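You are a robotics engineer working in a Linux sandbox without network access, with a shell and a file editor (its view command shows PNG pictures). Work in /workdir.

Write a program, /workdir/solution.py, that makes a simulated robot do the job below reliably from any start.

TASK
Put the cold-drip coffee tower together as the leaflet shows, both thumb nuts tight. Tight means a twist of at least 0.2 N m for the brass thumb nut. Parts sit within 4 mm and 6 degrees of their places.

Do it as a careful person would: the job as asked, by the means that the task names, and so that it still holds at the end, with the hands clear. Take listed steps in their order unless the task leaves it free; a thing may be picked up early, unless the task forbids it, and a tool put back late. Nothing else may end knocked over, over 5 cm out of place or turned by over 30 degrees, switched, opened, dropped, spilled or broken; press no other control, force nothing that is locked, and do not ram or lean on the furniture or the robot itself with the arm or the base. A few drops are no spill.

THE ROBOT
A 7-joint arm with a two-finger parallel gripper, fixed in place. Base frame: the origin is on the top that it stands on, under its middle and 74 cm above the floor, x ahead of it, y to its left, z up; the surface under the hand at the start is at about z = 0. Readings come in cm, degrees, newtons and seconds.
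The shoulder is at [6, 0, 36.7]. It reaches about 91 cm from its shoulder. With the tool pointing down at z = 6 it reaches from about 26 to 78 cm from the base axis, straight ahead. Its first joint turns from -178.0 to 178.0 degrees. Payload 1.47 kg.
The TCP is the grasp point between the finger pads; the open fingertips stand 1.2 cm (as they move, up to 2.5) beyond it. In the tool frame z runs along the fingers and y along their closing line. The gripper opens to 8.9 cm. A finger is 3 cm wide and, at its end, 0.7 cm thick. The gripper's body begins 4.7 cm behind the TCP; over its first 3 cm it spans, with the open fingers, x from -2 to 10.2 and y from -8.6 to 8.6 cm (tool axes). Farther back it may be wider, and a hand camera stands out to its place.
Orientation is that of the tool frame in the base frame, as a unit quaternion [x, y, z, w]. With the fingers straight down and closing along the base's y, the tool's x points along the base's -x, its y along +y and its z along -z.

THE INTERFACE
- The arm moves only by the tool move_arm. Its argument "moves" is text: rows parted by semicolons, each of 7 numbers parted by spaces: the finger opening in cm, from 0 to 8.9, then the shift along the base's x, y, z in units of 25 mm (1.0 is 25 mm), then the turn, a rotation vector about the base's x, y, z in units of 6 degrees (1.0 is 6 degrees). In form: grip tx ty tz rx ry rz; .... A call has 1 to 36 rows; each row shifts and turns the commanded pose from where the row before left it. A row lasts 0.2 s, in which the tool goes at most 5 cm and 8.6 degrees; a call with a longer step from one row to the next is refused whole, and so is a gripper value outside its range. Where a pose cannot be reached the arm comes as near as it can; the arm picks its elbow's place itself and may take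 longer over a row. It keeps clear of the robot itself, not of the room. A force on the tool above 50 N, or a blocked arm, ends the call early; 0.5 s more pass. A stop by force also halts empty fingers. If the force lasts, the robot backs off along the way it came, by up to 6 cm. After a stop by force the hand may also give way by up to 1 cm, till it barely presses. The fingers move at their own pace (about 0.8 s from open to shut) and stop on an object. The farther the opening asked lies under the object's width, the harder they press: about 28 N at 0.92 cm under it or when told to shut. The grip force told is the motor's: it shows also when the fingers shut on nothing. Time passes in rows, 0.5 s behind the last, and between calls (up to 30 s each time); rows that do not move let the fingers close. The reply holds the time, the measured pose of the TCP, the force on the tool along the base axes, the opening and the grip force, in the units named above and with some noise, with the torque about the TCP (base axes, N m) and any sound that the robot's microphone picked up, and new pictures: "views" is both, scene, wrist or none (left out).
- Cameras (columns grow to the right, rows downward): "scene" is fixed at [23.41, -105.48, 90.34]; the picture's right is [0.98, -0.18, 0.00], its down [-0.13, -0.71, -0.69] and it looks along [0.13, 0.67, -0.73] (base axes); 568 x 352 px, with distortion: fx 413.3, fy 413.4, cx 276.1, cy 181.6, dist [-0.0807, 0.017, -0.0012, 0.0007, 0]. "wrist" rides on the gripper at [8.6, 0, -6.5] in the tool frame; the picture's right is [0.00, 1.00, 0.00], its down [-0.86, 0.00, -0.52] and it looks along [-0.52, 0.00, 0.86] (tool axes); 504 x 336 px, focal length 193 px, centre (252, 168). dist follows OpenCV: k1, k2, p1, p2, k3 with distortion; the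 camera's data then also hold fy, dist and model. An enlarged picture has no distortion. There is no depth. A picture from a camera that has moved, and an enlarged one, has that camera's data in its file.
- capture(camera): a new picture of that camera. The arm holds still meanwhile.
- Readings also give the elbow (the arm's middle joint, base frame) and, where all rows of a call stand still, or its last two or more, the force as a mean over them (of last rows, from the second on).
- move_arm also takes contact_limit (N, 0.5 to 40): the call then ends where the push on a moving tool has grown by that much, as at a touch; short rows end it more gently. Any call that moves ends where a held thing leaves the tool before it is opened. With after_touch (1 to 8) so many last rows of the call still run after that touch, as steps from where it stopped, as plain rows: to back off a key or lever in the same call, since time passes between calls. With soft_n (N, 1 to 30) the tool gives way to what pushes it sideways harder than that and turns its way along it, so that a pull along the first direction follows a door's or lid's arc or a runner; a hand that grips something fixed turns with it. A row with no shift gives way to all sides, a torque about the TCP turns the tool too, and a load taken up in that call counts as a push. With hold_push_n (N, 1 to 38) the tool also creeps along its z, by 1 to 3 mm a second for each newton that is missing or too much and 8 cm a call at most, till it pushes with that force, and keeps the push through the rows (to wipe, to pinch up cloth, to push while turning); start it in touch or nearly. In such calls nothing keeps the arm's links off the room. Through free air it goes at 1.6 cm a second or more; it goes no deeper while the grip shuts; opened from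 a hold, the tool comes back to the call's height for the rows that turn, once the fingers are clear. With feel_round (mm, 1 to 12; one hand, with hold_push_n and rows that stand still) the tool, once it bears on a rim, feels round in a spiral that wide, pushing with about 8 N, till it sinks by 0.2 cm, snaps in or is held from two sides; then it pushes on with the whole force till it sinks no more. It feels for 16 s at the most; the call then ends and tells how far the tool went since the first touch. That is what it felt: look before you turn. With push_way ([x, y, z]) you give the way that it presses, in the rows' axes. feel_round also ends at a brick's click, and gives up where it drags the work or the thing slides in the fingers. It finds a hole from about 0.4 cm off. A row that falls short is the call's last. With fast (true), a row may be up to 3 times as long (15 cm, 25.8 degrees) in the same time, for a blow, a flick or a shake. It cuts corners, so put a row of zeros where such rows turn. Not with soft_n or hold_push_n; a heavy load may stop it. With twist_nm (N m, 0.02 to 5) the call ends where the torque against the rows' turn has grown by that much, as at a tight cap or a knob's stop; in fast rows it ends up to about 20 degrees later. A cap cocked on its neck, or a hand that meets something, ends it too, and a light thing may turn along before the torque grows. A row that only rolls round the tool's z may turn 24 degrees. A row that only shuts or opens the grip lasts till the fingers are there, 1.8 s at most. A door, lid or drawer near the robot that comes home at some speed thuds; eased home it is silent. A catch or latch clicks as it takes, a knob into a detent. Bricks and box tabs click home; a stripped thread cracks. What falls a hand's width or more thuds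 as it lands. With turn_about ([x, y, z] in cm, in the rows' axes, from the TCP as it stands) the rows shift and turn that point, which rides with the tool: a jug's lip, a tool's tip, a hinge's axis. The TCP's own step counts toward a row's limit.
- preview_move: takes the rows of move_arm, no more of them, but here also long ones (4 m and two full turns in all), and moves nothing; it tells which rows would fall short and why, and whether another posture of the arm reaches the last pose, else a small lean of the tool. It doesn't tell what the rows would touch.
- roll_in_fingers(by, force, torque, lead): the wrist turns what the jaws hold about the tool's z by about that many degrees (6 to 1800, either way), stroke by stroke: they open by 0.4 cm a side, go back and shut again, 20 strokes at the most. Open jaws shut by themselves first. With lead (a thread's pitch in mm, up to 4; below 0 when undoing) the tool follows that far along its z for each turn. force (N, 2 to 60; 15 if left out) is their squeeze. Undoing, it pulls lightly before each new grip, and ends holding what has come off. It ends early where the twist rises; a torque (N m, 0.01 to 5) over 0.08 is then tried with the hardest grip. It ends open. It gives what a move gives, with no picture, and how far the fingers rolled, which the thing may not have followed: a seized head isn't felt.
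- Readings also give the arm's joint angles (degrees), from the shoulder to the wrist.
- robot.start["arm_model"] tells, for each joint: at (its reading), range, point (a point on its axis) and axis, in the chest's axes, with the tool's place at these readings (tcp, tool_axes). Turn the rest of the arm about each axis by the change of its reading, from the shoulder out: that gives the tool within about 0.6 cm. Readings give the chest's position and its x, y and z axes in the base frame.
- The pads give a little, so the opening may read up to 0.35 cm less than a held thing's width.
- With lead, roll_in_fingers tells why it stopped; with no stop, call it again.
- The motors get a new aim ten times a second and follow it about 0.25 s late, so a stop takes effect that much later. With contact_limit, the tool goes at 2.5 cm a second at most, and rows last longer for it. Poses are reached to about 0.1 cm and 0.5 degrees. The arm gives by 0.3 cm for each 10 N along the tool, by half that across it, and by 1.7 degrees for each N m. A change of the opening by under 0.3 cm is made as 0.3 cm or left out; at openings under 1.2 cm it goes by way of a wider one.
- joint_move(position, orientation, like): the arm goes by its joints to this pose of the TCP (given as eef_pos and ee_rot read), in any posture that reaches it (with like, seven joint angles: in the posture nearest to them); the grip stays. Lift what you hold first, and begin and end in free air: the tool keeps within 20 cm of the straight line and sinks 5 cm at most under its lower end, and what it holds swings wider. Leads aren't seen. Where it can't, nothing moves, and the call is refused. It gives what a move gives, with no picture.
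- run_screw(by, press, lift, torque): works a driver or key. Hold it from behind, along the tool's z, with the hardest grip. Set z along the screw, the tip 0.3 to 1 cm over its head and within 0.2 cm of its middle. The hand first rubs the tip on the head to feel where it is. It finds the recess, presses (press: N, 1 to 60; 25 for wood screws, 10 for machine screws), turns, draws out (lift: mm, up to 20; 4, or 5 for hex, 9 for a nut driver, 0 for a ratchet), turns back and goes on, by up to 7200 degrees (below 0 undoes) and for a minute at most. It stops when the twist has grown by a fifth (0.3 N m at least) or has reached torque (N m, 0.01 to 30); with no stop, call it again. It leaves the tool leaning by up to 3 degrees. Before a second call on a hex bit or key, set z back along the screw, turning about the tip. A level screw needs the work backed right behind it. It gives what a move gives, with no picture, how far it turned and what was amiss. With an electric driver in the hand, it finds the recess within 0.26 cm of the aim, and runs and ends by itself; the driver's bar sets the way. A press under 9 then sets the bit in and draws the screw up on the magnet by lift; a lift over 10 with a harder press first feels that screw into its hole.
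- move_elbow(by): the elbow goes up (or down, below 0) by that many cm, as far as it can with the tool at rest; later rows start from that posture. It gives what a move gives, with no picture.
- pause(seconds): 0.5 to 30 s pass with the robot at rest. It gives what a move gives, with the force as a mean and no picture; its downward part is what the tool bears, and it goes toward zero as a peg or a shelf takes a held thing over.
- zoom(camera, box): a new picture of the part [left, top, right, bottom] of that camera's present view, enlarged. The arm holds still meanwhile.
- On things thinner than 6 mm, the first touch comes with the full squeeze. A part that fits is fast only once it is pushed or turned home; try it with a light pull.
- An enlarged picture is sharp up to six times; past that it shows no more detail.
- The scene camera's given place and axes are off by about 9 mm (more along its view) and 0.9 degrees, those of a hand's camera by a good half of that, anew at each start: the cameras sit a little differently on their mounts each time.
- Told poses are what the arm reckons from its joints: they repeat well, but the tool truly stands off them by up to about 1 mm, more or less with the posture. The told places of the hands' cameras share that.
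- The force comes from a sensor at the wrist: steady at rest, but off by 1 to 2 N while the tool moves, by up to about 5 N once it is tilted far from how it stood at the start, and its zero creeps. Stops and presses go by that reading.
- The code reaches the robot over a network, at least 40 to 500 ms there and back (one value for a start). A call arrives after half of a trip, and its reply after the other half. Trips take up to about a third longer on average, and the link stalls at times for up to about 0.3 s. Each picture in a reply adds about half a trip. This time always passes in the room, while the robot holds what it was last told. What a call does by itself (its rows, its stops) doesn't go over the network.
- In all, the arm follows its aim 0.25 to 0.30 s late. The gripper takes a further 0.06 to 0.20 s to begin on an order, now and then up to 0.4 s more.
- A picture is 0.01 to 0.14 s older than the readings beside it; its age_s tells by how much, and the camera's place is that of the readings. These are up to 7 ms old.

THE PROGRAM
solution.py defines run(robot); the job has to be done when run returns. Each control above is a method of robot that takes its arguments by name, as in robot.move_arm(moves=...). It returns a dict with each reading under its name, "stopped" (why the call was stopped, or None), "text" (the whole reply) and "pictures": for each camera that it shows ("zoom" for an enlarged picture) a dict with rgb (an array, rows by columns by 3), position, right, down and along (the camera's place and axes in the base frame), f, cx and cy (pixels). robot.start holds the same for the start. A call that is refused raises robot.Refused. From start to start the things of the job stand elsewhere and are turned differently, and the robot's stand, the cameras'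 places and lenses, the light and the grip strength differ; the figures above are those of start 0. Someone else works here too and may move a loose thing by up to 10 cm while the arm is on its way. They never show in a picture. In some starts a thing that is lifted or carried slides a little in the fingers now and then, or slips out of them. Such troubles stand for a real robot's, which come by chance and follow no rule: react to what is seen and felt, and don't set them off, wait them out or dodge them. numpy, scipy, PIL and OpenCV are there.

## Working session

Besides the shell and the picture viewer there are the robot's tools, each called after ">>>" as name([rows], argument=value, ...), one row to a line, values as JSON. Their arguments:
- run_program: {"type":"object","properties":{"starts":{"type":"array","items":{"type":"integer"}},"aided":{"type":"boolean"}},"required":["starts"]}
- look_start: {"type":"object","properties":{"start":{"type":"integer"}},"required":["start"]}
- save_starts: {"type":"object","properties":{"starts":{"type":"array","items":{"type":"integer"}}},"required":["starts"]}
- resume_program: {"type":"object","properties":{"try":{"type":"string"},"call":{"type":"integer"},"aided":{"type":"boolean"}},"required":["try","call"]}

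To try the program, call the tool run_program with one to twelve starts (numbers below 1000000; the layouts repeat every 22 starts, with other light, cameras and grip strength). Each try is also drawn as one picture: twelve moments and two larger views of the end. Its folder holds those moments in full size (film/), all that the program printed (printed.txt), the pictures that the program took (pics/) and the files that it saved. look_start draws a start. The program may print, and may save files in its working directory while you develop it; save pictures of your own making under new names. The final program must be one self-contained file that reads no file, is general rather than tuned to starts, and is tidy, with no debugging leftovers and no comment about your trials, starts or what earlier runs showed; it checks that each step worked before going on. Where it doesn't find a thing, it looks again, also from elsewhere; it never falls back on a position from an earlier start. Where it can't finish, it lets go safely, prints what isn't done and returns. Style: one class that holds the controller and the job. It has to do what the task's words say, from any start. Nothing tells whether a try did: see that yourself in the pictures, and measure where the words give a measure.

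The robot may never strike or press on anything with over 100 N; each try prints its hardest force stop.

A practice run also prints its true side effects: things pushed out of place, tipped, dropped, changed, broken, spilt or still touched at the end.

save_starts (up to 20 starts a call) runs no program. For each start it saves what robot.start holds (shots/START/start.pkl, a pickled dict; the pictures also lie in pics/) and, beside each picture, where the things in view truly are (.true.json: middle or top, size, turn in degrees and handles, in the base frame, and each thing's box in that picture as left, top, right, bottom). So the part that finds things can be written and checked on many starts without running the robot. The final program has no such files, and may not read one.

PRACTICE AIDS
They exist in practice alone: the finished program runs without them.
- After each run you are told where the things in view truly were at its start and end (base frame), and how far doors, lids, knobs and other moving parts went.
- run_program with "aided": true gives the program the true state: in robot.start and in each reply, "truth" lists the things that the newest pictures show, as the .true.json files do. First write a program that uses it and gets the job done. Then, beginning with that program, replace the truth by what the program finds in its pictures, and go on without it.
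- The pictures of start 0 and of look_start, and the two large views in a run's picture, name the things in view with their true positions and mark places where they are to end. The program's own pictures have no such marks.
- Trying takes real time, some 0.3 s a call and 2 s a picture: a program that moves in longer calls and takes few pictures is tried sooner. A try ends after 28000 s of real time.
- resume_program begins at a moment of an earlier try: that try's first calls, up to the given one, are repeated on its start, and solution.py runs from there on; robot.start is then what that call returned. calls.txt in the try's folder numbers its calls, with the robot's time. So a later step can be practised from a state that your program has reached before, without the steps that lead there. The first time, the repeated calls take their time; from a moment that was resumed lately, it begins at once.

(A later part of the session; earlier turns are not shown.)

>>> run_program(starts=[26,30,31,32,33,34,35,36,37,38,39,40], aided=false)

```text
start 26: the program ran to its end; ended at 1386 s after 642 calls; force stops 0; side effects: none; picture: runs/037_start26/film.png
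truly, at the start (base frame, cm): coffee tower stand middle [45.9, -15.2, 12.1], turned -125.0 degrees; clear beaker middle [74.8, -28.7, 3.4], turned 51.0 degrees; dark shelf middle [59.9, -42.6, 0.7], turned 60.0 degrees; amber grounds cup middle [66.1, -17.5, 3.7], turned 72.0 degrees; coffee filter middle [51.7, -37.5, 3.0], turned 78.0 degrees; pale shelf middle [25.6, -15.3, 0.7], turned -120.0 degrees; blue water tank middle [39.4, -2.1, 4.6], turned -41.0 degrees; wooden tank lid middle [25.4, 3.4, 1.0], turned 147.0 degrees; brass drip valve middle [41.9, 9.7, 0.7], turned -19.0 degrees; brass thumb nut middle [39.3, -35.4, 0.8], turned 91.0 degrees; brass thumb nut middle [50.3, 3.0, 0.8], turned -108.0 degrees; wooden valve holder middle [36.4, 12.4, 2.0], turned 140.0 degrees
truly, at the end (base frame, cm): coffee tower stand middle [45.8, -15.2, 12.1], turned -125.0 degrees; clear beaker middle [45.8, -15.1, 5.8], turned 88.0 degrees; dark shelf middle [45.8, -15.2, 12.1], turned -125.0 degrees; amber grounds cup middle [45.8, -15.1, 13.9], turned -52.0 degrees; coffee filter middle [45.9, -15.3, 16.2], turned 109.0 degrees; pale shelf middle [45.8, -15.2, 22.1], turned 55.0 degrees; blue water tank middle [45.8, -15.2, 24.8], turned -59.0 degrees; wooden tank lid middle [45.8, -15.1, 29.7], turned 154.0 degrees; brass drip valve middle [45.8, -15.1, 27.8], turned -153.0 degrees; brass thumb nut middle [49.8, -9.7, 23.6], turned 52.0 degrees; brass thumb nut middle [41.9, -20.8, 23.6], turned -146.0 degrees
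Trying again: the beaker slipped out of the fingers.
Trying again: the cup slipped out of the fingers.
The tower is together and both nuts are tight.

start 30: the program ran to its end; ended at 1119 s after 514 calls; force stops 0; side effects: none; picture: runs/037_start30/film.png
truly, at the start (base frame, cm): coffee tower stand middle [41.7, 23.5, 12.1], turned 89.0 degrees; clear beaker middle [55.2, 14.4, 3.4], turned -53.0 degrees; dark shelf middle [71.8, 18.2, 0.7], turned -15.0 degrees; amber grounds cup middle [81.5, 29.1, 3.7], turned 118.0 degrees; coffee filter middle [70.6, 28.6, 3.0], turned -118.0 degrees; pale shelf middle [22.2, 15.0, 0.7], turned 165.0 degrees; blue water tank middle [55.8, 27.3, 4.6], turned -80.0 degrees; wooden tank lid middle [26.2, 29.7, 1.0], turned -114.0 degrees; brass drip valve middle [14.0, 30.3, 0.7], turned -44.0 degrees; brass thumb nut middle [51.7, 38.8, 0.8], turned -84.0 degrees; brass thumb nut middle [39.3, 41.7, 0.8], turned 87.0 degrees; wooden valve holder middle [22.0, 39.5, 2.0], turned -175.0 degrees
truly, at the end (base frame, cm): coffee tower stand middle [41.6, 23.5, 12.1], turned 89.0 degrees; clear beaker middle [41.6, 23.5, 5.8], turned -35.0 degrees; dark shelf middle [41.7, 23.6, 12.1], turned 89.0 degrees; amber grounds cup middle [41.7, 23.6, 13.9], turned -128.0 degrees; pale shelf middle [41.7, 23.5, 22.1], turned 89.0 degrees; blue water tank middle [41.6, 23.5, 24.8], turned -71.0 degrees; wooden tank lid middle [41.7, 23.5, 29.7], turned -168.0 degrees; brass drip valve middle [41.7, 23.4, 27.8], turned 56.0 degrees; brass thumb nut middle [41.7, 30.3, 23.6], turned 21.0 degrees; brass thumb nut middle [41.6, 16.7, 23.6], turned 47.0 degrees
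Trying again: the tank slipped out of the fingers.
The tower is together and both nuts are tight.

start 31: the program ran to its end; ended at 1512 s after 951 calls; force stops 0; side effects: none; picture: runs/037_start31/film.png
truly, at the start (base frame, cm): coffee tower stand middle [45.6, 26.0, 12.1], turned -176.0 degrees; clear beaker middle [84.6, 26.3, 3.4], turned -32.0 degrees; dark shelf middle [65.4, 20.4, 0.7], turned -53.0 degrees; amber grounds cup middle [72.5, 37.1, 3.7], turned 24.0 degrees; coffee filter middle [47.5, 40.2, 3.0], turned 13.0 degrees; pale shelf middle [22.9, 24.1, 0.7], turned 178.0 degrees; blue water tank middle [33.6, 44.7, 4.6], turned 3.0 degrees; wooden tank lid middle [10.4, 40.8, 1.0], turned 23.0 degrees; brass drip valve middle [26.3, 34.8, 0.7], turned 131.0 degrees; brass thumb nut middle [41.4, 14.1, 0.8], turned 41.0 degrees; brass thumb nut middle [50.5, 12.3, 0.8], turned -30.0 degrees; wooden valve holder middle [22.0, 39.5, 2.0], turned -175.0 degrees
truly, at the end (base frame, cm): coffee tower stand middle [45.6, 26.0, 12.1], turned -176.0 degrees; clear beaker middle [78.5, 28.8, 2.9], turned -151.0 degrees; dark shelf middle [65.4, 20.0, 0.7], turned -53.0 degrees; amber grounds cup middle [72.5, 37.1, 3.7], turned 24.0 degrees; coffee filter middle [47.5, 40.2, 3.0], turned 13.0 degrees; pale shelf middle [22.9, 24.1, 0.7], turned 178.0 degrees; blue water tank middle [33.6, 44.7, 4.6], turned 3.0 degrees; wooden tank lid middle [10.4, 40.8, 1.0], turned 23.0 degrees; brass drip valve middle [26.3, 34.8, 0.7], turned 131.0 degrees; brass thumb nut middle [41.4, 14.1, 0.8], turned 41.0 degrees; brass thumb nut middle [50.5, 12.3, 0.8], turned -30.0 degrees
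Trying again: the beaker slipped out of the fingers.
Trying again: the beaker was not found.
Trying again: the beaker was not found.
Trying again: the beaker was not found.
Trying again: the beaker was not found.
Trying again: the beaker was not found.
Trying again: the beaker was not found.
Trying again: the beaker could not be picked up.
Giving up: the beaker could not be fitted.
Not done: beaker, dark shelf, cup, filter, pale shelf, nut 1, nut 2, tank, lid, valve.

start 32: the program ran to its end; ended at 1089 s after 534 calls; force stops 0; side effects: none; picture: runs/037_start32/film.png
truly, at the start (base frame, cm): coffee tower stand middle [45.8, 17.1, 12.1], turned 16.0 degrees; clear beaker middle [53.6, 35.2, 3.4], turned 10.0 degrees; dark shelf middle [73.8, 23.0, 0.7], turned -21.0 degrees; amber grounds cup middle [71.2, 33.5, 3.7], turned 13.0 degrees; coffee filter middle [65.8, 7.0, 3.0], turned 17.0 degrees; pale shelf middle [20.8, 14.4, 0.7], turned -180.0 degrees; blue water tank middle [42.3, 33.1, 4.6], turned -85.0 degrees; wooden tank lid middle [8.9, 34.9, 1.0], turned 16.0 degrees; brass drip valve middle [38.4, 41.6, 0.7], turned 52.0 degrees; brass thumb nut middle [67.9, 41.9, 0.8], turned -17.0 degrees; brass thumb nut middle [29.9, 35.1, 0.8], turned 44.0 degrees; wooden valve holder middle [22.0, 39.5, 2.0], turned -175.0 degrees
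truly, at the end (base frame, cm): coffee tower stand middle [45.4, 16.2, 12.1], turned 18.0 degrees; clear beaker middle [45.4, 16.2, 5.8], turned 28.0 degrees; dark shelf middle [45.4, 16.2, 12.1], turned 19.0 degrees; amber grounds cup middle [45.5, 16.1, 13.9], turned -16.0 degrees; coffee filter middle [45.7, 16.1, 16.2], turned -24.0 degrees; pale shelf middle [45.4, 16.1, 22.1], turned 18.0 degrees; blue water tank middle [42.3, 33.1, 4.6], turned -85.0 degrees; wooden tank lid middle [8.9, 34.9, 1.0], turned 16.0 degrees; brass drip valve middle [38.4, 41.6, 0.7], turned 52.0 degrees; brass thumb nut middle [67.9, 41.9, 0.8], turned -17.0 degrees; brass thumb nut middle [38.9, 14.0, 23.6], turned 17.0 degrees
Trying again: the nut 1 is not home.
The nut 1 is hidden; it was felt to go home and lies nowhere else.
Trying again: the nut 1 is not home.
Trying again: the nut 1 is not home.
Trying again: the nut 1 slipped out of the fingers.
Trying again: the nut 1 is not home.
Trying again: the nut 1 slipped out of the fingers.
Trying again: the arm was stopped on its way.
Trying again: the nut 1 is not home.
Giving up: the nut 1 could not be fitted.
Not done: nut 1, nut 2, tank, lid, valve.

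start 33: the program ran to its end; ended at 924 s after 469 calls; force stops 0; side effects: none; picture: runs/037_start33/film.png
truly, at the start (base frame, cm): coffee tower stand middle [46.9, 13.2, 12.1], turned -103.0 degrees; clear beaker middle [51.1, 32.0, 3.4], turned 126.0 degrees; dark shelf middle [76.1, 22.4, 0.7], turned 169.0 degrees; amber grounds cup middle [73.8, 35.2, 3.7], turned -39.0 degrees; coffee filter middle [54.3, 42.8, 3.0], turned -157.0 degrees; pale shelf middle [24.3, 17.0, 0.7], turned -179.0 degrees; blue water tank middle [34.1, 33.7, 4.6], turned -169.0 degrees; wooden tank lid middle [10.0, 27.7, 1.0], turned 86.0 degrees; brass drip valve middle [31.6, 43.0, 0.7], turned 65.0 degrees; brass thumb nut middle [47.7, 41.0, 0.8], turned 92.0 degrees; brass thumb nut middle [41.6, 31.0, 0.8], turned 23.0 degrees
truly, at the end (base frame, cm): coffee tower stand middle [46.9, 13.2, 12.1], turned -103.0 degrees; clear beaker middle [46.9, 13.2, 5.8], turned 135.0 degrees; dark shelf middle [46.9, 13.1, 12.1], turned -103.0 degrees; amber grounds cup middle [46.8, 13.1, 13.9], turned 37.0 degrees; coffee filter middle [47.0, 13.1, 16.2], turned -164.0 degrees; pale shelf middle [46.9, 13.2, 22.1], turned 77.0 degrees; blue water tank middle [46.9, 13.2, 24.8], turned 160.0 degrees; wooden tank lid middle [46.8, 13.2, 29.7], turned 6.0 degrees; brass drip valve middle [46.9, 13.1, 27.8], turned -144.0 degrees; brass thumb nut middle [45.3, 6.5, 23.6], turned 53.0 degrees; brass thumb nut middle [48.4, 19.8, 23.6], turned 31.0 degrees; wooden valve holder middle [22.0, 39.5, 2.0], turned -175.0 degrees
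The tower is together and both nuts are tight.

start 34: the program ran to its end; ended at 1036 s after 506 calls; force stops 0; side effects: none; picture: runs/037_start34/film.png
truly, at the start (base frame, cm): coffee tower stand middle [10.4, -28.1, 12.1], turned 6.0 degrees; clear beaker middle [37.0, -28.5, 3.4], turned -97.0 degrees; dark shelf middle [14.5, -58.4, 0.7], turned 71.0 degrees; amber grounds cup middle [18.3, -42.6, 3.7], turned -176.0 degrees; coffee filter middle [27.8, -52.3, 3.0], turned 62.0 degrees; pale shelf middle [26.5, -21.4, 0.7], turned -91.0 degrees; blue water tank middle [31.0, -6.5, 4.6], turned -91.0 degrees; wooden tank lid middle [27.4, 10.2, 1.0], turned -151.0 degrees; brass drip valve middle [35.6, -14.7, 0.7], turned 70.0 degrees; brass thumb nut middle [34.3, -20.9, 0.8], turned -37.0 degrees; brass thumb nut middle [33.8, -40.5, 0.8], turned -78.0 degrees; leaflet middle [-4.6, -69.1, 13.3], turned 90.0 degrees
truly, at the end (base frame, cm): coffee tower stand middle [10.4, -28.0, 12.1], turned 6.0 degrees; clear beaker middle [10.4, -28.0, 5.8], turned 13.0 degrees; dark shelf middle [10.3, -28.0, 12.1], turned 6.0 degrees; amber grounds cup middle [10.4, -28.0, 13.9], turned -133.0 degrees; pale shelf middle [10.4, -28.0, 22.1], turned -174.0 degrees; blue water tank middle [10.3, -28.1, 24.8], turned -157.0 degrees; wooden tank lid middle [10.3, -28.0, 29.7], turned 73.0 degrees; brass drip valve middle [10.3, -28.0, 27.8], turned -146.0 degrees; brass thumb nut middle [17.1, -27.2, 23.6], turned -104.0 degrees; brass thumb nut middle [3.6, -28.7, 23.6], turned -36.0 degrees
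Trying again: the pale shelf slipped out of the fingers.
The tower is together and both nuts are tight.

start 35: the program ran to its end; ended at 1085 s after 450 calls; force stops 0; side effects: none; picture: runs/037_start35/film.png
truly, at the start (base frame, cm): coffee tower stand middle [41.2, -12.0, 12.1], turned 130.0 degrees; clear beaker middle [54.3, -32.7, 3.4], turned 43.0 degrees; dark shelf middle [59.2, -25.3, 0.7], turned 140.0 degrees; amber grounds cup middle [58.9, 5.1, 3.7], turned -21.0 degrees; coffee filter middle [71.0, -21.0, 3.0], turned -3.0 degrees; pale shelf middle [25.4, 12.4, 0.7], turned 140.0 degrees; blue water tank middle [36.0, 14.8, 4.6], turned -11.0 degrees; wooden tank lid middle [28.6, 31.4, 1.0], turned -24.0 degrees; brass drip valve middle [42.0, 25.2, 0.8], turned -131.0 degrees; brass thumb nut middle [28.4, -3.3, 0.8], turned 6.0 degrees; brass thumb nut middle [43.0, 11.6, 0.8], turned 28.0 degrees; leaflet middle [52.0, -53.4, 13.3], turned 131.0 degrees
truly, at the end (base frame, cm): coffee tower stand middle [41.3, -12.0, 12.1], turned 130.0 degrees; clear beaker middle [41.2, -12.0, 5.8], turned 53.0 degrees; dark shelf middle [41.3, -12.0, 12.1], turned 130.0 degrees; amber grounds cup middle [41.3, -11.9, 13.9], turned -11.0 degrees; coffee filter middle [41.3, -11.9, 16.2], turned 67.0 degrees; pale shelf middle [41.3, -12.0, 22.1], turned 130.0 degrees; blue water tank middle [41.3, -12.0, 24.8], turned -49.0 degrees; wooden tank lid middle [41.3, -12.0, 29.7], turned -87.0 degrees; brass drip valve middle [41.3, -12.0, 27.9], turned -114.0 degrees; brass thumb nut middle [36.9, -6.8, 23.6], turned -99.0 degrees; brass thumb nut middle [45.6, -17.2, 23.6], turned 6.0 degrees
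The tower is together and both nuts are tight.

start 36: the program ran to its end; ended at 1156 s after 562 calls; force stops 0; side effects: pressed on side wall with the arm or base; picture: runs/037_start36/film.png
truly, at the start (base frame, cm): coffee tower stand middle [39.5, -3.7, 12.1], turned 172.0 degrees; clear beaker middle [61.1, -13.4, 3.4], turned 125.0 degrees; dark shelf middle [54.8, -23.7, 0.7], turned -43.0 degrees; amber grounds cup middle [66.2, -4.4, 3.7], turned -134.0 degrees; coffee filter middle [76.2, -10.8, 3.0], turned 82.0 degrees; pale shelf middle [22.0, 14.7, 0.7], turned 135.0 degrees; blue water tank middle [25.3, 23.4, 4.6], turned 52.0 degrees; wooden tank lid middle [34.4, 15.4, 1.0], turned 19.0 degrees; brass drip valve middle [48.9, 9.6, 0.7], turned 15.0 degrees; brass thumb nut middle [73.9, -19.1, 0.8], turned -104.0 degrees; brass thumb nut middle [60.0, 1.4, 0.8], turned 51.0 degrees; wooden valve holder middle [36.3, 26.4, 2.0], turned 140.0 degrees
truly, at the end (base frame, cm): coffee tower stand middle [39.5, -3.7, 12.1], turned 172.0 degrees; clear beaker middle [39.5, -3.8, 5.8], turned 154.0 degrees; dark shelf middle [39.6, -3.8, 12.1], turned -8.0 degrees; amber grounds cup middle [39.6, -3.8, 13.9], turned -106.0 degrees; pale shelf middle [39.5, -3.8, 22.1], turned -8.0 degrees; blue water tank middle [39.5, -3.8, 24.8], turned -3.0 degrees; wooden tank lid middle [39.4, -3.8, 29.7], turned 11.0 degrees; brass drip valve middle [39.4, -3.8, 27.9], turned -121.0 degrees; brass thumb nut middle [46.2, -4.6, 23.6], turned 38.0 degrees
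Trying again: the nut 1 slipped out of the fingers.
Trying again: the nut 2 is not home.
Trying again: the nut 2 is not home.
Trying again: the nut 2 is not home.
Trying again: the nut 2 is not home.
Trying again: the nut 2 is not home.
The tower is together and both nuts are tight.

start 37: the program ran to its end; ended at 1201 s after 591 calls; force stops 0; side effects: none; picture: runs/037_start37/film.png
truly, at the start (base frame, cm): coffee tower stand middle [45.9, 4.3, 12.1], turned -159.0 degrees; clear beaker middle [68.9, 18.4, 3.4], turned 30.0 degrees; dark shelf middle [79.8, 8.8, 0.7], turned -108.0 degrees; amber grounds cup middle [48.6, 20.5, 3.7], turned 19.0 degrees; coffee filter middle [59.8, 18.7, 3.0], turned 22.0 degrees; pale shelf middle [23.0, -1.5, 0.7], turned 159.0 degrees; blue water tank middle [28.0, 15.3, 4.6], turned -129.0 degrees; wooden tank lid middle [17.9, 12.5, 1.0], turned 81.0 degrees; brass drip valve middle [41.4, 20.6, 0.7], turned 161.0 degrees; brass thumb nut middle [25.1, 25.3, 0.8], turned 15.0 degrees; brass thumb nut middle [66.6, 9.4, 0.8], turned 166.0 degrees; wooden valve holder middle [17.0, 24.5, 2.0], turned -175.0 degrees
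truly, at the end (base frame, cm): coffee tower stand middle [45.9, 4.3, 12.1], turned -159.0 degrees; clear beaker middle [45.9, 4.3, 5.8], turned 3.0 degrees; dark shelf middle [45.9, 4.3, 12.1], turned 21.0 degrees; amber grounds cup middle [46.0, 4.4, 13.9], turned -21.0 degrees; pale shelf middle [45.9, 4.3, 22.1], turned -160.0 degrees; blue water tank middle [46.0, 4.3, 24.8], turned -37.0 degrees; wooden tank lid middle [45.9, 4.3, 29.7], turned 100.0 degrees; brass drip valve middle [45.8, 4.3, 27.8], turned -37.0 degrees; brass thumb nut middle [52.2, 6.7, 23.6], turned -71.0 degrees
Trying again: the nut 2 slipped out of the fingers.
The tower is together and both nuts are tight.

start 38: the program ran to its end; ended at 2058 s after 1169 calls; force stops 2, the hardest at 64 N; side effects: none; picture: runs/037_start38/film.png
truly, at the start (base frame, cm): coffee tower stand middle [53.6, 25.5, 12.1], turned -85.0 degrees; clear beaker middle [82.0, 36.6, 3.4], turned 175.0 degrees; dark shelf middle [72.6, 24.5, 0.7], turned -160.0 degrees; amber grounds cup middle [50.8, 41.5, 3.7], turned -9.0 degrees; coffee filter middle [54.1, 7.8, 3.0], turned 10.0 degrees; pale shelf middle [31.4, 9.6, 0.7], turned -163.0 degrees; blue water tank middle [12.1, 27.6, 4.6], turned -174.0 degrees; wooden tank lid middle [24.4, 25.2, 1.0], turned 9.0 degrees; brass drip valve middle [35.2, 22.2, 0.7], turned 53.0 degrees; brass thumb nut middle [41.9, 41.0, 0.8], turned 9.0 degrees; brass thumb nut middle [62.5, 41.4, 0.8], turned 31.0 degrees; wooden valve holder middle [22.0, 39.5, 2.0], turned -175.0 degrees
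truly, at the end (base frame, cm): coffee tower stand middle [53.6, 25.4, 12.1], turned -86.0 degrees; clear beaker middle [53.6, 25.5, 5.8], turned 79.0 degrees; dark shelf middle [53.6, 25.5, 12.1], turned -86.0 degrees; amber grounds cup middle [53.6, 25.5, 13.9], turned -90.0 degrees; coffee filter middle [53.7, 25.5, 16.2], turned 68.0 degrees; pale shelf middle [53.6, 25.4, 22.1], turned -86.0 degrees; blue water tank middle [14.4, 14.6, 2.9], turned 57.0 degrees; wooden tank lid middle [28.0, 24.7, 1.0], turned 48.0 degrees; brass drip valve middle [35.2, 22.2, 0.7], turned 53.0 degrees; brass thumb nut middle [54.1, 18.6, 23.6], turned -6.0 degrees; brass thumb nut middle [53.1, 32.2, 23.6], turned 107.0 degrees
Trying again: the nut 1 slipped out of the fingers.
Trying again: the tank slipped out of the fingers.
Trying again: the tank was not found.
Trying again: the tank was not found.
Trying again: the tank was not found.
Trying again: the tank was not found.
Trying again: the tank was not found.
Trying again: the tank was not found.
Trying again: the arm was stopped on its way.
Giving up: the tank could not be fitted.
Not done: tank, lid, valve.

start 39: the program ran to its end; ended at 1221 s after 533 calls; force stops 0; side effects: none; picture: runs/037_start39/film.png
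truly, at the start (base frame, cm): coffee tower stand middle [45.7, -14.9, 12.1], turned 107.0 degrees; clear beaker middle [74.3, -35.4, 3.4], turned -110.0 degrees; dark shelf middle [64.6, -31.9, 0.7], turned -133.0 degrees; amber grounds cup middle [58.9, -6.2, 3.7], turned 83.0 degrees; coffee filter middle [29.5, -26.9, 3.0], turned 82.0 degrees; pale shelf middle [20.5, -12.0, 0.7], turned 142.0 degrees; blue water tank middle [36.1, 5.2, 4.6], turned -45.0 degrees; wooden tank lid middle [23.0, 7.8, 1.0], turned 91.0 degrees; brass drip valve middle [18.4, 23.2, 0.7], turned -109.0 degrees; brass thumb nut middle [29.4, -2.2, 0.8], turned 175.0 degrees; brass thumb nut middle [50.4, 1.5, 0.8], turned 148.0 degrees; wooden valve holder middle [32.9, 15.9, 2.0], turned 140.0 degrees
truly, at the end (base frame, cm): coffee tower stand middle [45.7, -14.9, 12.1], turned 107.0 degrees; clear beaker middle [45.7, -14.9, 5.8], turned 179.0 degrees; dark shelf middle [45.7, -15.0, 12.1], turned 107.0 degrees; amber grounds cup middle [45.7, -14.9, 13.9], turned 69.0 degrees; coffee filter middle [45.7, -15.0, 16.2], turned 41.0 degrees; pale shelf middle [45.7, -14.9, 22.1], turned 107.0 degrees; blue water tank middle [45.7, -14.9, 24.8], turned -82.0 degrees; wooden tank lid middle [45.7, -14.9, 29.7], turned 162.0 degrees; brass drip valve middle [45.6, -14.9, 27.8], turned -17.0 degrees; brass thumb nut middle [43.7, -8.4, 23.6], turned 41.0 degrees; brass thumb nut middle [47.7, -21.4, 23.6], turned -175.0 degrees
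The tower is together and both nuts are tight.

start 40: the program ran to its end; ended at 1152 s after 607 calls; force stops 0; side effects: none; picture: runs/037_start40/film.png
truly, at the start (base frame, cm): coffee tower stand middle [39.6, -6.3, 12.1], turned 66.0 degrees; clear beaker middle [71.6, -14.2, 3.4], turned 87.0 degrees; dark shelf middle [52.4, -24.5, 0.7], turned -60.0 degrees; amber grounds cup middle [59.6, -13.5, 3.7], turned 131.0 degrees; coffee filter middle [58.8, 1.0, 3.0], turned 67.0 degrees; pale shelf middle [20.5, 16.2, 0.7], turned 115.0 degrees; blue water tank middle [35.1, 9.8, 4.6], turned -132.0 degrees; wooden tank lid middle [25.2, 29.5, 1.0], turned -152.0 degrees; brass drip valve middle [41.1, 19.1, 0.7], turned 154.0 degrees; brass thumb nut middle [62.0, -34.8, 0.8], turned 82.0 degrees; brass thumb nut middle [43.4, 11.1, 0.8], turned -58.0 degrees; wooden valve holder middle [32.9, 23.0, 2.0], turned 140.0 degrees
truly, at the end (base frame, cm): coffee tower stand middle [39.5, -6.3, 12.1], turned 65.0 degrees; clear beaker middle [39.5, -6.2, 5.8], turned -171.0 degrees; dark shelf middle [39.6, -6.3, 12.1], turned 65.0 degrees; amber grounds cup middle [39.6, -6.3, 13.9], turned 173.0 degrees; coffee filter middle [39.5, -6.3, 16.2], turned 74.0 degrees; pale shelf middle [39.5, -6.3, 22.1], turned 65.0 degrees; blue water tank middle [39.6, -6.3, 24.8], turned -151.0 degrees; wooden tank lid middle [39.5, -6.3, 29.7], turned 164.0 degrees; brass drip valve middle [39.6, -6.3, 27.8], turned -111.0 degrees; brass thumb nut middle [42.3, -0.1, 23.6], turned 20.0 degrees; brass thumb nut middle [36.7, -12.5, 23.6], turned -85.0 degrees
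Trying again: the pale shelf slipped out of the fingers.
Trying again: the pale shelf slipped out of the fingers.
Trying again: the nut 2 slipped out of the fingers.
The tower is together and both nuts are tight.
```

```bash
cd /workdir; ls; ls src dev; wc -l src/*.py; cat dev/sum.sh
```

```text
dev
pics
runs
shots
solution.py
src
src_bak5
src_bak6
src_bak7
src_v3
start0
v
dev:
__pycache__
all.py
build.py
bundle.py
dims.py
exp1.py
fv.py
fz.py
hook.py
kin.py
lib0.py
mont.py
ov.py
plan.py
resume
stats.py
sum.sh
t_b.py
t_cl.py
t_cl2.py
t_cov.py
t_find.py
t_find2.py
t_find3.py
t_find4.py
t_find5.py
t_gap.py
t_held.py
t_held2.py
t_hit.py
t_ik.py
t_ins.py
t_null.py
t_off.py
t_p2.py
t_pl.py
t_plan.py
t_pole.py
t_ref.py
t_s.py
t_side.py
t_st.py
t_syn.py
t_v.py
t_v0.py
t_v13.py
t_vs.py
t_w.py
t_way.py
undefined.py
vt.py
x_arm.py
x_dims.py
x_drop.py
x_drop2.py
x_jm.py
x_len.py
x_ref.py
x_torque.py

src:
c_find.py
c_head.py
c_job.py
c_look.py
c_motion.py
c_plan.py
c_vision.py
geo.py
hand.py
job.py
  199 src/c_find.py
   23 src/c_head.py
  293 src/c_job.py
  231 src/c_look.py
  191 src/c_motion.py
   71 src/c_plan.py
  115 src/c_vision.py
  259 src/geo.py
  171 src/hand.py
  157 src/job.py
 1710 total
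#!/bin/bash
# sum.sh RUN [from-pattern]: the log without routine lines
for d in /workdir/runs/$1*; do echo "## $(basename $d)"; sed -n "/${2:-.}/,\$p" $d/log.txt | grep -v "^    \|Traceback\|^$\|take beaker True\|stopped: row [0-9]: touch" | sed -e 's/ -\?0\.00/ 0/g; s/^\[\([0-9]*\) [0-9]*s\]/\1/; s/move_arm stopped in //; s/===== /=/' | awk '{ if ($2 ~ /^=/ || $2=="roll") { printf "%s%s", ($2=="roll" ? $3 ($5=="True"?"T":"") : $1 $2 ($3=="t"?"":$3)), " "; nl=1 } else { if (nl) printf "\n"; nl=0; if ($2==last && ++rep>2) next; if ($2!=last) rep=0; last=$2; print substr($0,1,'${W:-130}') } }' | head -${N:-45}; done
```

```bash
cd /workdir; cat src/c_job.py
```

```text
    # ---- handling

    def take(self, name, plan):
        """Pick a part up as planned. False if it has moved meanwhile or is not got at, so that a new plan is needed."""
        width, before = plan.grip.width, self.parts[name]
        descent = raised(plan.tool, np.arange(0, HOVER))
        room = self.clearance(descent, width + 0.9, self.obstacles(without=name))[0].min()
        opening = width + np.clip(2 * room - 0.3, 0.9, 2)
        self.failed.append(plan.tool)
        self.set_grip(min(opening, self.grip))
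        if not self.reach(plan.tool, HOVER):
            return False
        self.set_grip(opening)
        if not (above := self.inspect(name)):
            self.missed.append(before)
            self.relocate(name, before)
            return False
        seen, moved = self.parts[name], twist_between(before, self.parts[name])
        if np.linalg.norm(moved[:3]) > min(room, 0.7) + 0.15 or np.linalg.norm(moved[3:]) > 5:
            self.failed.pop()
            return False
        tool = seen @ inverse(before) @ plan.tool
        if not self.can_follow(self.line(tool, 1.0)):
            return False
        self.slide(raised(tool, HOVER - 0.5))
        arrived = self.slide(tool, 0.5, contact_limit=5)
        beside = self.inspect(name)
        if not (arrived and beside and np.linalg.norm((self.parts[name] - seen)[:3, 3]) < 0.4):
            self.slide(raised(tool, HOVER))
            return False
        freedom = np.r_[self.freedom(name, seen), [UPWARD]]
        place, _ = self.refine(name, self.parts[name], [above, beside], freedom, hold=0.3)
        self.set_grip(width - 1.2)
        if not max(width - 0.55, 0.05) < self.reading["gripper_width"] < width + 0.35:
            self.set_grip(opening)
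            self.shift(HOVER * EZ)
            return False
        self.failed.pop()
        planned = inverse(plan.grip.pose)
        off = twist_between(planned, inverse(self.tool) @ place @ inverse(seen) @ tool @ planned)
        self.held, self.width = name, width
        self.in_hand = self.seated = nudge(planned, off * [1, 0, 1, 0, 1, 0])  # the pads centre it and square it up
        del self.parts[name]
        self.measure_held(standing=True)
        path = raised(self.aim, np.arange(0, HOVER + 0.1, 1))
        gap = self.clearance(path, width, self.obstacles(), self.load)[0]
        blocked = np.flatnonzero(gap < min(gap[0] - 0.3, 0.5))
        self.follow(path[:max(blocked[0] - 1, 3)] if len(blocked) else path)
        return True

    def let_go(self, place):
        """Open the fingers and draw the hand up off the part, which stays at place."""
        name, self.held = self.held, None
        self.parts[name] = place
        self.set_grip(self.width + 1.2)
        self.shift(HOVER * EZ)

    def put_aside(self):
        """Set the held part on the table where there is room, as nearly upright as its grip allows."""
        name, near = self.held, self.measure_held()
        for choice, release in enumerate(releases_of(name)):
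            for place in self.rank_places(self.free_places(name, near, release), (0, HOVER))[:12:4]:
                if self.reach(place @ inverse(self.in_hand), HOVER):
                    self.measure_held()
                    self.slide(raised(place, 0.9) @ inverse(self.in_hand), 1.0)
                    self.slide(raised(place, -0.5) @ inverse(self.in_hand), 0.2, contact_limit=4)
                    self.let_go(raised(place, -0.3))
                    if choice:
                        self.fallen.add(name)
                        self.relocate(name, place)
                    return
        raise Trouble(f"the {name} can't be set down as it is held")

    def fetch(self, name, detours_only=False):
        """Pick a part up in a way that suits its seat, first moving it to where that can be done if need be."""
        patience = 12
        for _ in range(10):
            plan = Record(cost=np.inf) if detours_only else self.choose_grasp(name, self.seats(name), rises_of(name))
            detour = self.plan_detour(name) if plan.cost > patience else plan
            direct = plan.cost <= detour.cost + patience / 2
            if not np.isfinite(min(plan.cost, detour.cost)):
                self.make_room(name)
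            elif self.take(name, plan if direct else detour):
                if direct or detours_only:
                    return
                self.put_aside()
                patience *= 3
        raise Trouble(f"the {name} could not be picked up")

    def make_room(self, name):
        """Move aside the loose parts that keep the hand from a part."""
        parts, blockers = dict(self.parts), []
        loose = [other for other in STEPS if other in parts and other not in (name, *self.done)]
        for other in sorted(loose, key=lambda other: np.linalg.norm((parts[other] - parts[name])[:2, 3]))[:3]:
            blockers.append(other)
            self.parts = {kept: at for kept, at in parts.items() if kept not in blockers}
            freed, self.parts = np.isfinite(self.plan_detour(name).cost), parts
            movable = [other for other in blockers if freed and np.isfinite(self.plan_detour(other).cost)]
            if movable:
                self.fetch(movable[-1], detours_only=True)
                self.put_aside()
                return
        raise Trouble(f"there is no way to take the {name}")

    def plan_detour(self, name):
        """The best way to take a part to a free place, setting it as nearly upright as can be."""
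        for release in releases_of(name):
            plan = self.choose_grasp(name, self.free_places(name, self.parts[name], release), (0, HOVER), False)
            if np.isfinite(plan.cost):
                break
        return plan

    def align(self, goal):
        """Bring the held part to a nearby pose as exactly as the arm's steps allow, and give its place."""
        for _ in range(5):
            place = self.measure_held()
            error = twist_between(place, goal)
            if np.abs(error[3:]).max() > 0.5:
                self.slide(goal @ inverse(self.in_hand), 1.0)
            elif np.abs(error[:3] / [1, 1, 3]).max() > 0.055:
                self.shift(error[:3], 1.0)
            else:
                return place
        return self.measure_held()

    # ---- the job

    def seats(self, name):
        """The poses, all alike, that a part is to have in the tower, using its play to keep the stack in line."""
        base, offset = STEPS[name]
        inward = (self.parts["stand"] - self.parts[base])[:3, 3] * [1, 1, 0]
        return pose(unit(inward) * min(np.linalg.norm(inward), PLAY)) @ self.parts[base] @ pose(offset) @ turns_of(name)

    def in_seat(self, name, rise=0):
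        """Whether a part, as last measured, is in its seat or no more than rise over it."""
        middle = [shape_of(name).height / 2 * EZ]
        x, y, z = (carry(self.parts[name], middle) - carry(self.seats(name)[0], middle))[0]
        return np.linalg.norm([x, y, z - np.clip(z, 0, rise)]) < 0.4 and tilt_of(self.parts[name]) < 6 + 10 * rise

    def sight_seat(self, name):
        """Carry the held part up to its seat, and measure from there what it goes onto."""
        for second_try in (False, True):
            if second_try:
                self.find_tower()
            mouth = raised(self.choose_seat(), kind_of(name).entry)
            stations = self.stations_for(mouth[:3, 3], raised(mouth, 3) @ inverse(self.in_hand))
            if any(self.visit(station) and self.inspect(STEPS[name][0], mouth[:3, 3]) for station in stations):
                return
        raise Trouble(f"the seat of the {name} is not to be seen")

    def trials(self, name, target):
        """Poses round a seat at which to try the held part, each with the push that is allowed there."""
        if name != "valve":
            return [(target, 3.5)] + [(pose(by) @ target, 7) for by in (0 * EX, *(0.1 * circle(5)), *(0.2 * circle(7)))]
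        # The camera can't tell well how far the valve has rocked between the pads.
        knob, closing = target @ pose(KNOB * EZ), inverse(self.in_hand)[:3, 1]
        return [(knob @ turn(closing, rock) @ inverse(knob) @ target, 3.5) for rock in (0, 3, -3, 6, -6, 9.5, -9.5)]

    def insert(self, name):
        """Lower the held part into its seat, trying a little to the sides where it catches."""
        part = kind_of(name)
        self.sight_seat(name)
        self.measure_held()
        target, height = self.choose_seat(), part.entry + 0.6
        self.travel(raised(target, part.drop) @ inverse(self.in_hand), part.entry + 2 - part.drop)
        self.slide(raised(target, height) @ inverse(self.in_hand), 1.0)
        for trial, push in self.trials(name, target):
            above = self.align(raised(trial, height))[2, 3] - target[2, 3] - part.drop
            top = self.tool[2, 3]
            self.shift(-(above + 0.15) * EZ, 0.15, contact_limit=push)
            short = above - (top - self.tool[2, 3])
            if short < np.clip((part.entry - part.drop) / 2, 0.3, 0.7 + 0.8 * part.drop):
                self.let_go(raised(target, part.thread))
                return
            height = part.drop + short + 0.6
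            self.shift(0.6 * EZ)
        self.shift((part.entry + 2 - height) * EZ, 0.5)
        raise Trouble(f"the {name} does not go into its seat")

    def tighten(self, name):
        """Turn a nut that is on its stud down, and tell whether it got tight."""
        nut, grip, seat = kind_of(name), grips_for(name, 0)[0].pose, self.seats(name)[0]
        self.parts[name] = pose([*self.parts[name][:2, 3], max(self.parts[name][2, 3], seat[2, 3])])
        tools = raised(self.seats(name), nut.thread) @ grip
        tool = tools[self.strain(name, tools, nut.width, nut.width + 1.2, (0, 4)).argmin()]
        self.set_grip(nut.width + 1.2)
        self.travel(tool, 4)
        tight = False
        if self.inspect(name) and self.slide(pose([*self.parts[name][:2, 3], tool[2, 3]], tool[:3, :3]), 0.4,
                                             contact_limit=5):
            tight = any("torque" in str(self.call("roll_in_fingers", by=1000, torque=0.23, lead=LEAD)["stopped"])
                        for _ in range(3))
            self.call("roll_in_fingers", by=45, force=60, torque=0.4, lead=LEAD)
            self.parts[name] = pose([*self.parts[name][:2, 3], seat[2, 3]])
            self.set_grip(nut.width + 1.2)
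        self.shift(HOVER * EZ)
        return tight

    def check(self, name):
        """Tell whether a part that was put into the tower sits in its seat."""
        seat = self.parts[name]
        if not self.review(name):
            try:
                self.relocate(name, seat)
            except Trouble:
                print(f"The {name} is hidden; it was felt to go home and lies nowhere else.")
                self.parts[name] = seat
        return self.in_seat(name)

    def recover(self, name):
        """Find a part that was not seen or has slipped away: in the tower if it was lost there, else on the table."""
        near, seat = self.parts["stand"] if self.lost is None else self.lost, self.seats(name)[0]
        if np.linalg.norm((near - seat)[:2, 3]) < 2:
            self.parts[name] = seat
            self.shift(HOVER * EZ)
            if self.review(name):
                return
        self.relocate(name, near)

    def fit(self, name):
        """Put one part in its place, trying again after each mishap."""
        thread = kind_of(name).thread
        for _ in range(8):
            try:
                if self.held:
                    self.put_aside()
                if name not in self.parts:
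                    self.recover(name)
                if not self.in_seat(name, thread):
                    self.fetch(name)
                    self.insert(name)
                tight = not thread or self.tighten(name)
                if self.check(name) and tight:
                    middle = shape_of(name).height / 2 * EZ
                    self.parts[name] = pose([*carry(self.parts[name], [middle])[0, :2], self.seats(name)[0, 2, 3]],
                                            self.seats(name)[0, :3, :3])
                    return
                print(f"Trying again: the {name} is not home.")
            except self.mishaps as trouble:
                print(f"Trying again: {trouble}.")
        raise Trouble(f"the {name} could not be fitted")

    def gather(self):
        """Bring within easy reach any part to which the growing tower would bar the way."""
        loose, later = dict(self.parts), {}
        for name in STEPS:
            if name in loose:
                later[name] = self.plan_detour(name).cost
            self.parts[name] = self.seats(name)[0]
        self.parts = loose
        for name, cost in later.items():
            if cost > 15 and name in self.parts and not self.held and self.plan_detour(name).cost <= cost - 5:
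                try:
                    self.fetch(name, detours_only=True)
                    self.put_aside()
                except self.mishaps as trouble:
                    print(f"Leaving the {name} for later: {trouble}.")

    def build(self):
        if not self.parts:
            self.survey()
            self.gather()
        for name in STEPS:
            if name not in self.done:
                self.fit(name)
                self.done.append(name)

    def withdraw(self):
        """Set down whatever is still in the hand, and take the hand well away from the work."""
        with contextlib.suppress(*self.mishaps):
            if self.held:
                self.put_aside()
        with contextlib.suppress(*self.mishaps):
            if self.held:
                self.shift(-self.aim[2, 3] * EZ, 0.4, contact_limit=4)
                self.let_go(self.tool @ self.in_hand)
            for lookout in map(from_polar, self.lookouts):
                if np.linalg.norm((lookout - self.aim)[:2, 3]) > 18 and self.visit(lookout):
                    break

    def work(self):
        try:
            self.build()
        except Exception as trouble:  # whatever went wrong, the hand still has to let go
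            print(f"Giving up: {trouble}.")
        self.withdraw()
        left = [name for name in STEPS if name not in self.done]
        print(f"Not done: {', '.join(left)}." if left else "The tower is together and both nuts are tight.")


def run(robot):
    TowerBuilder(robot).work()
```

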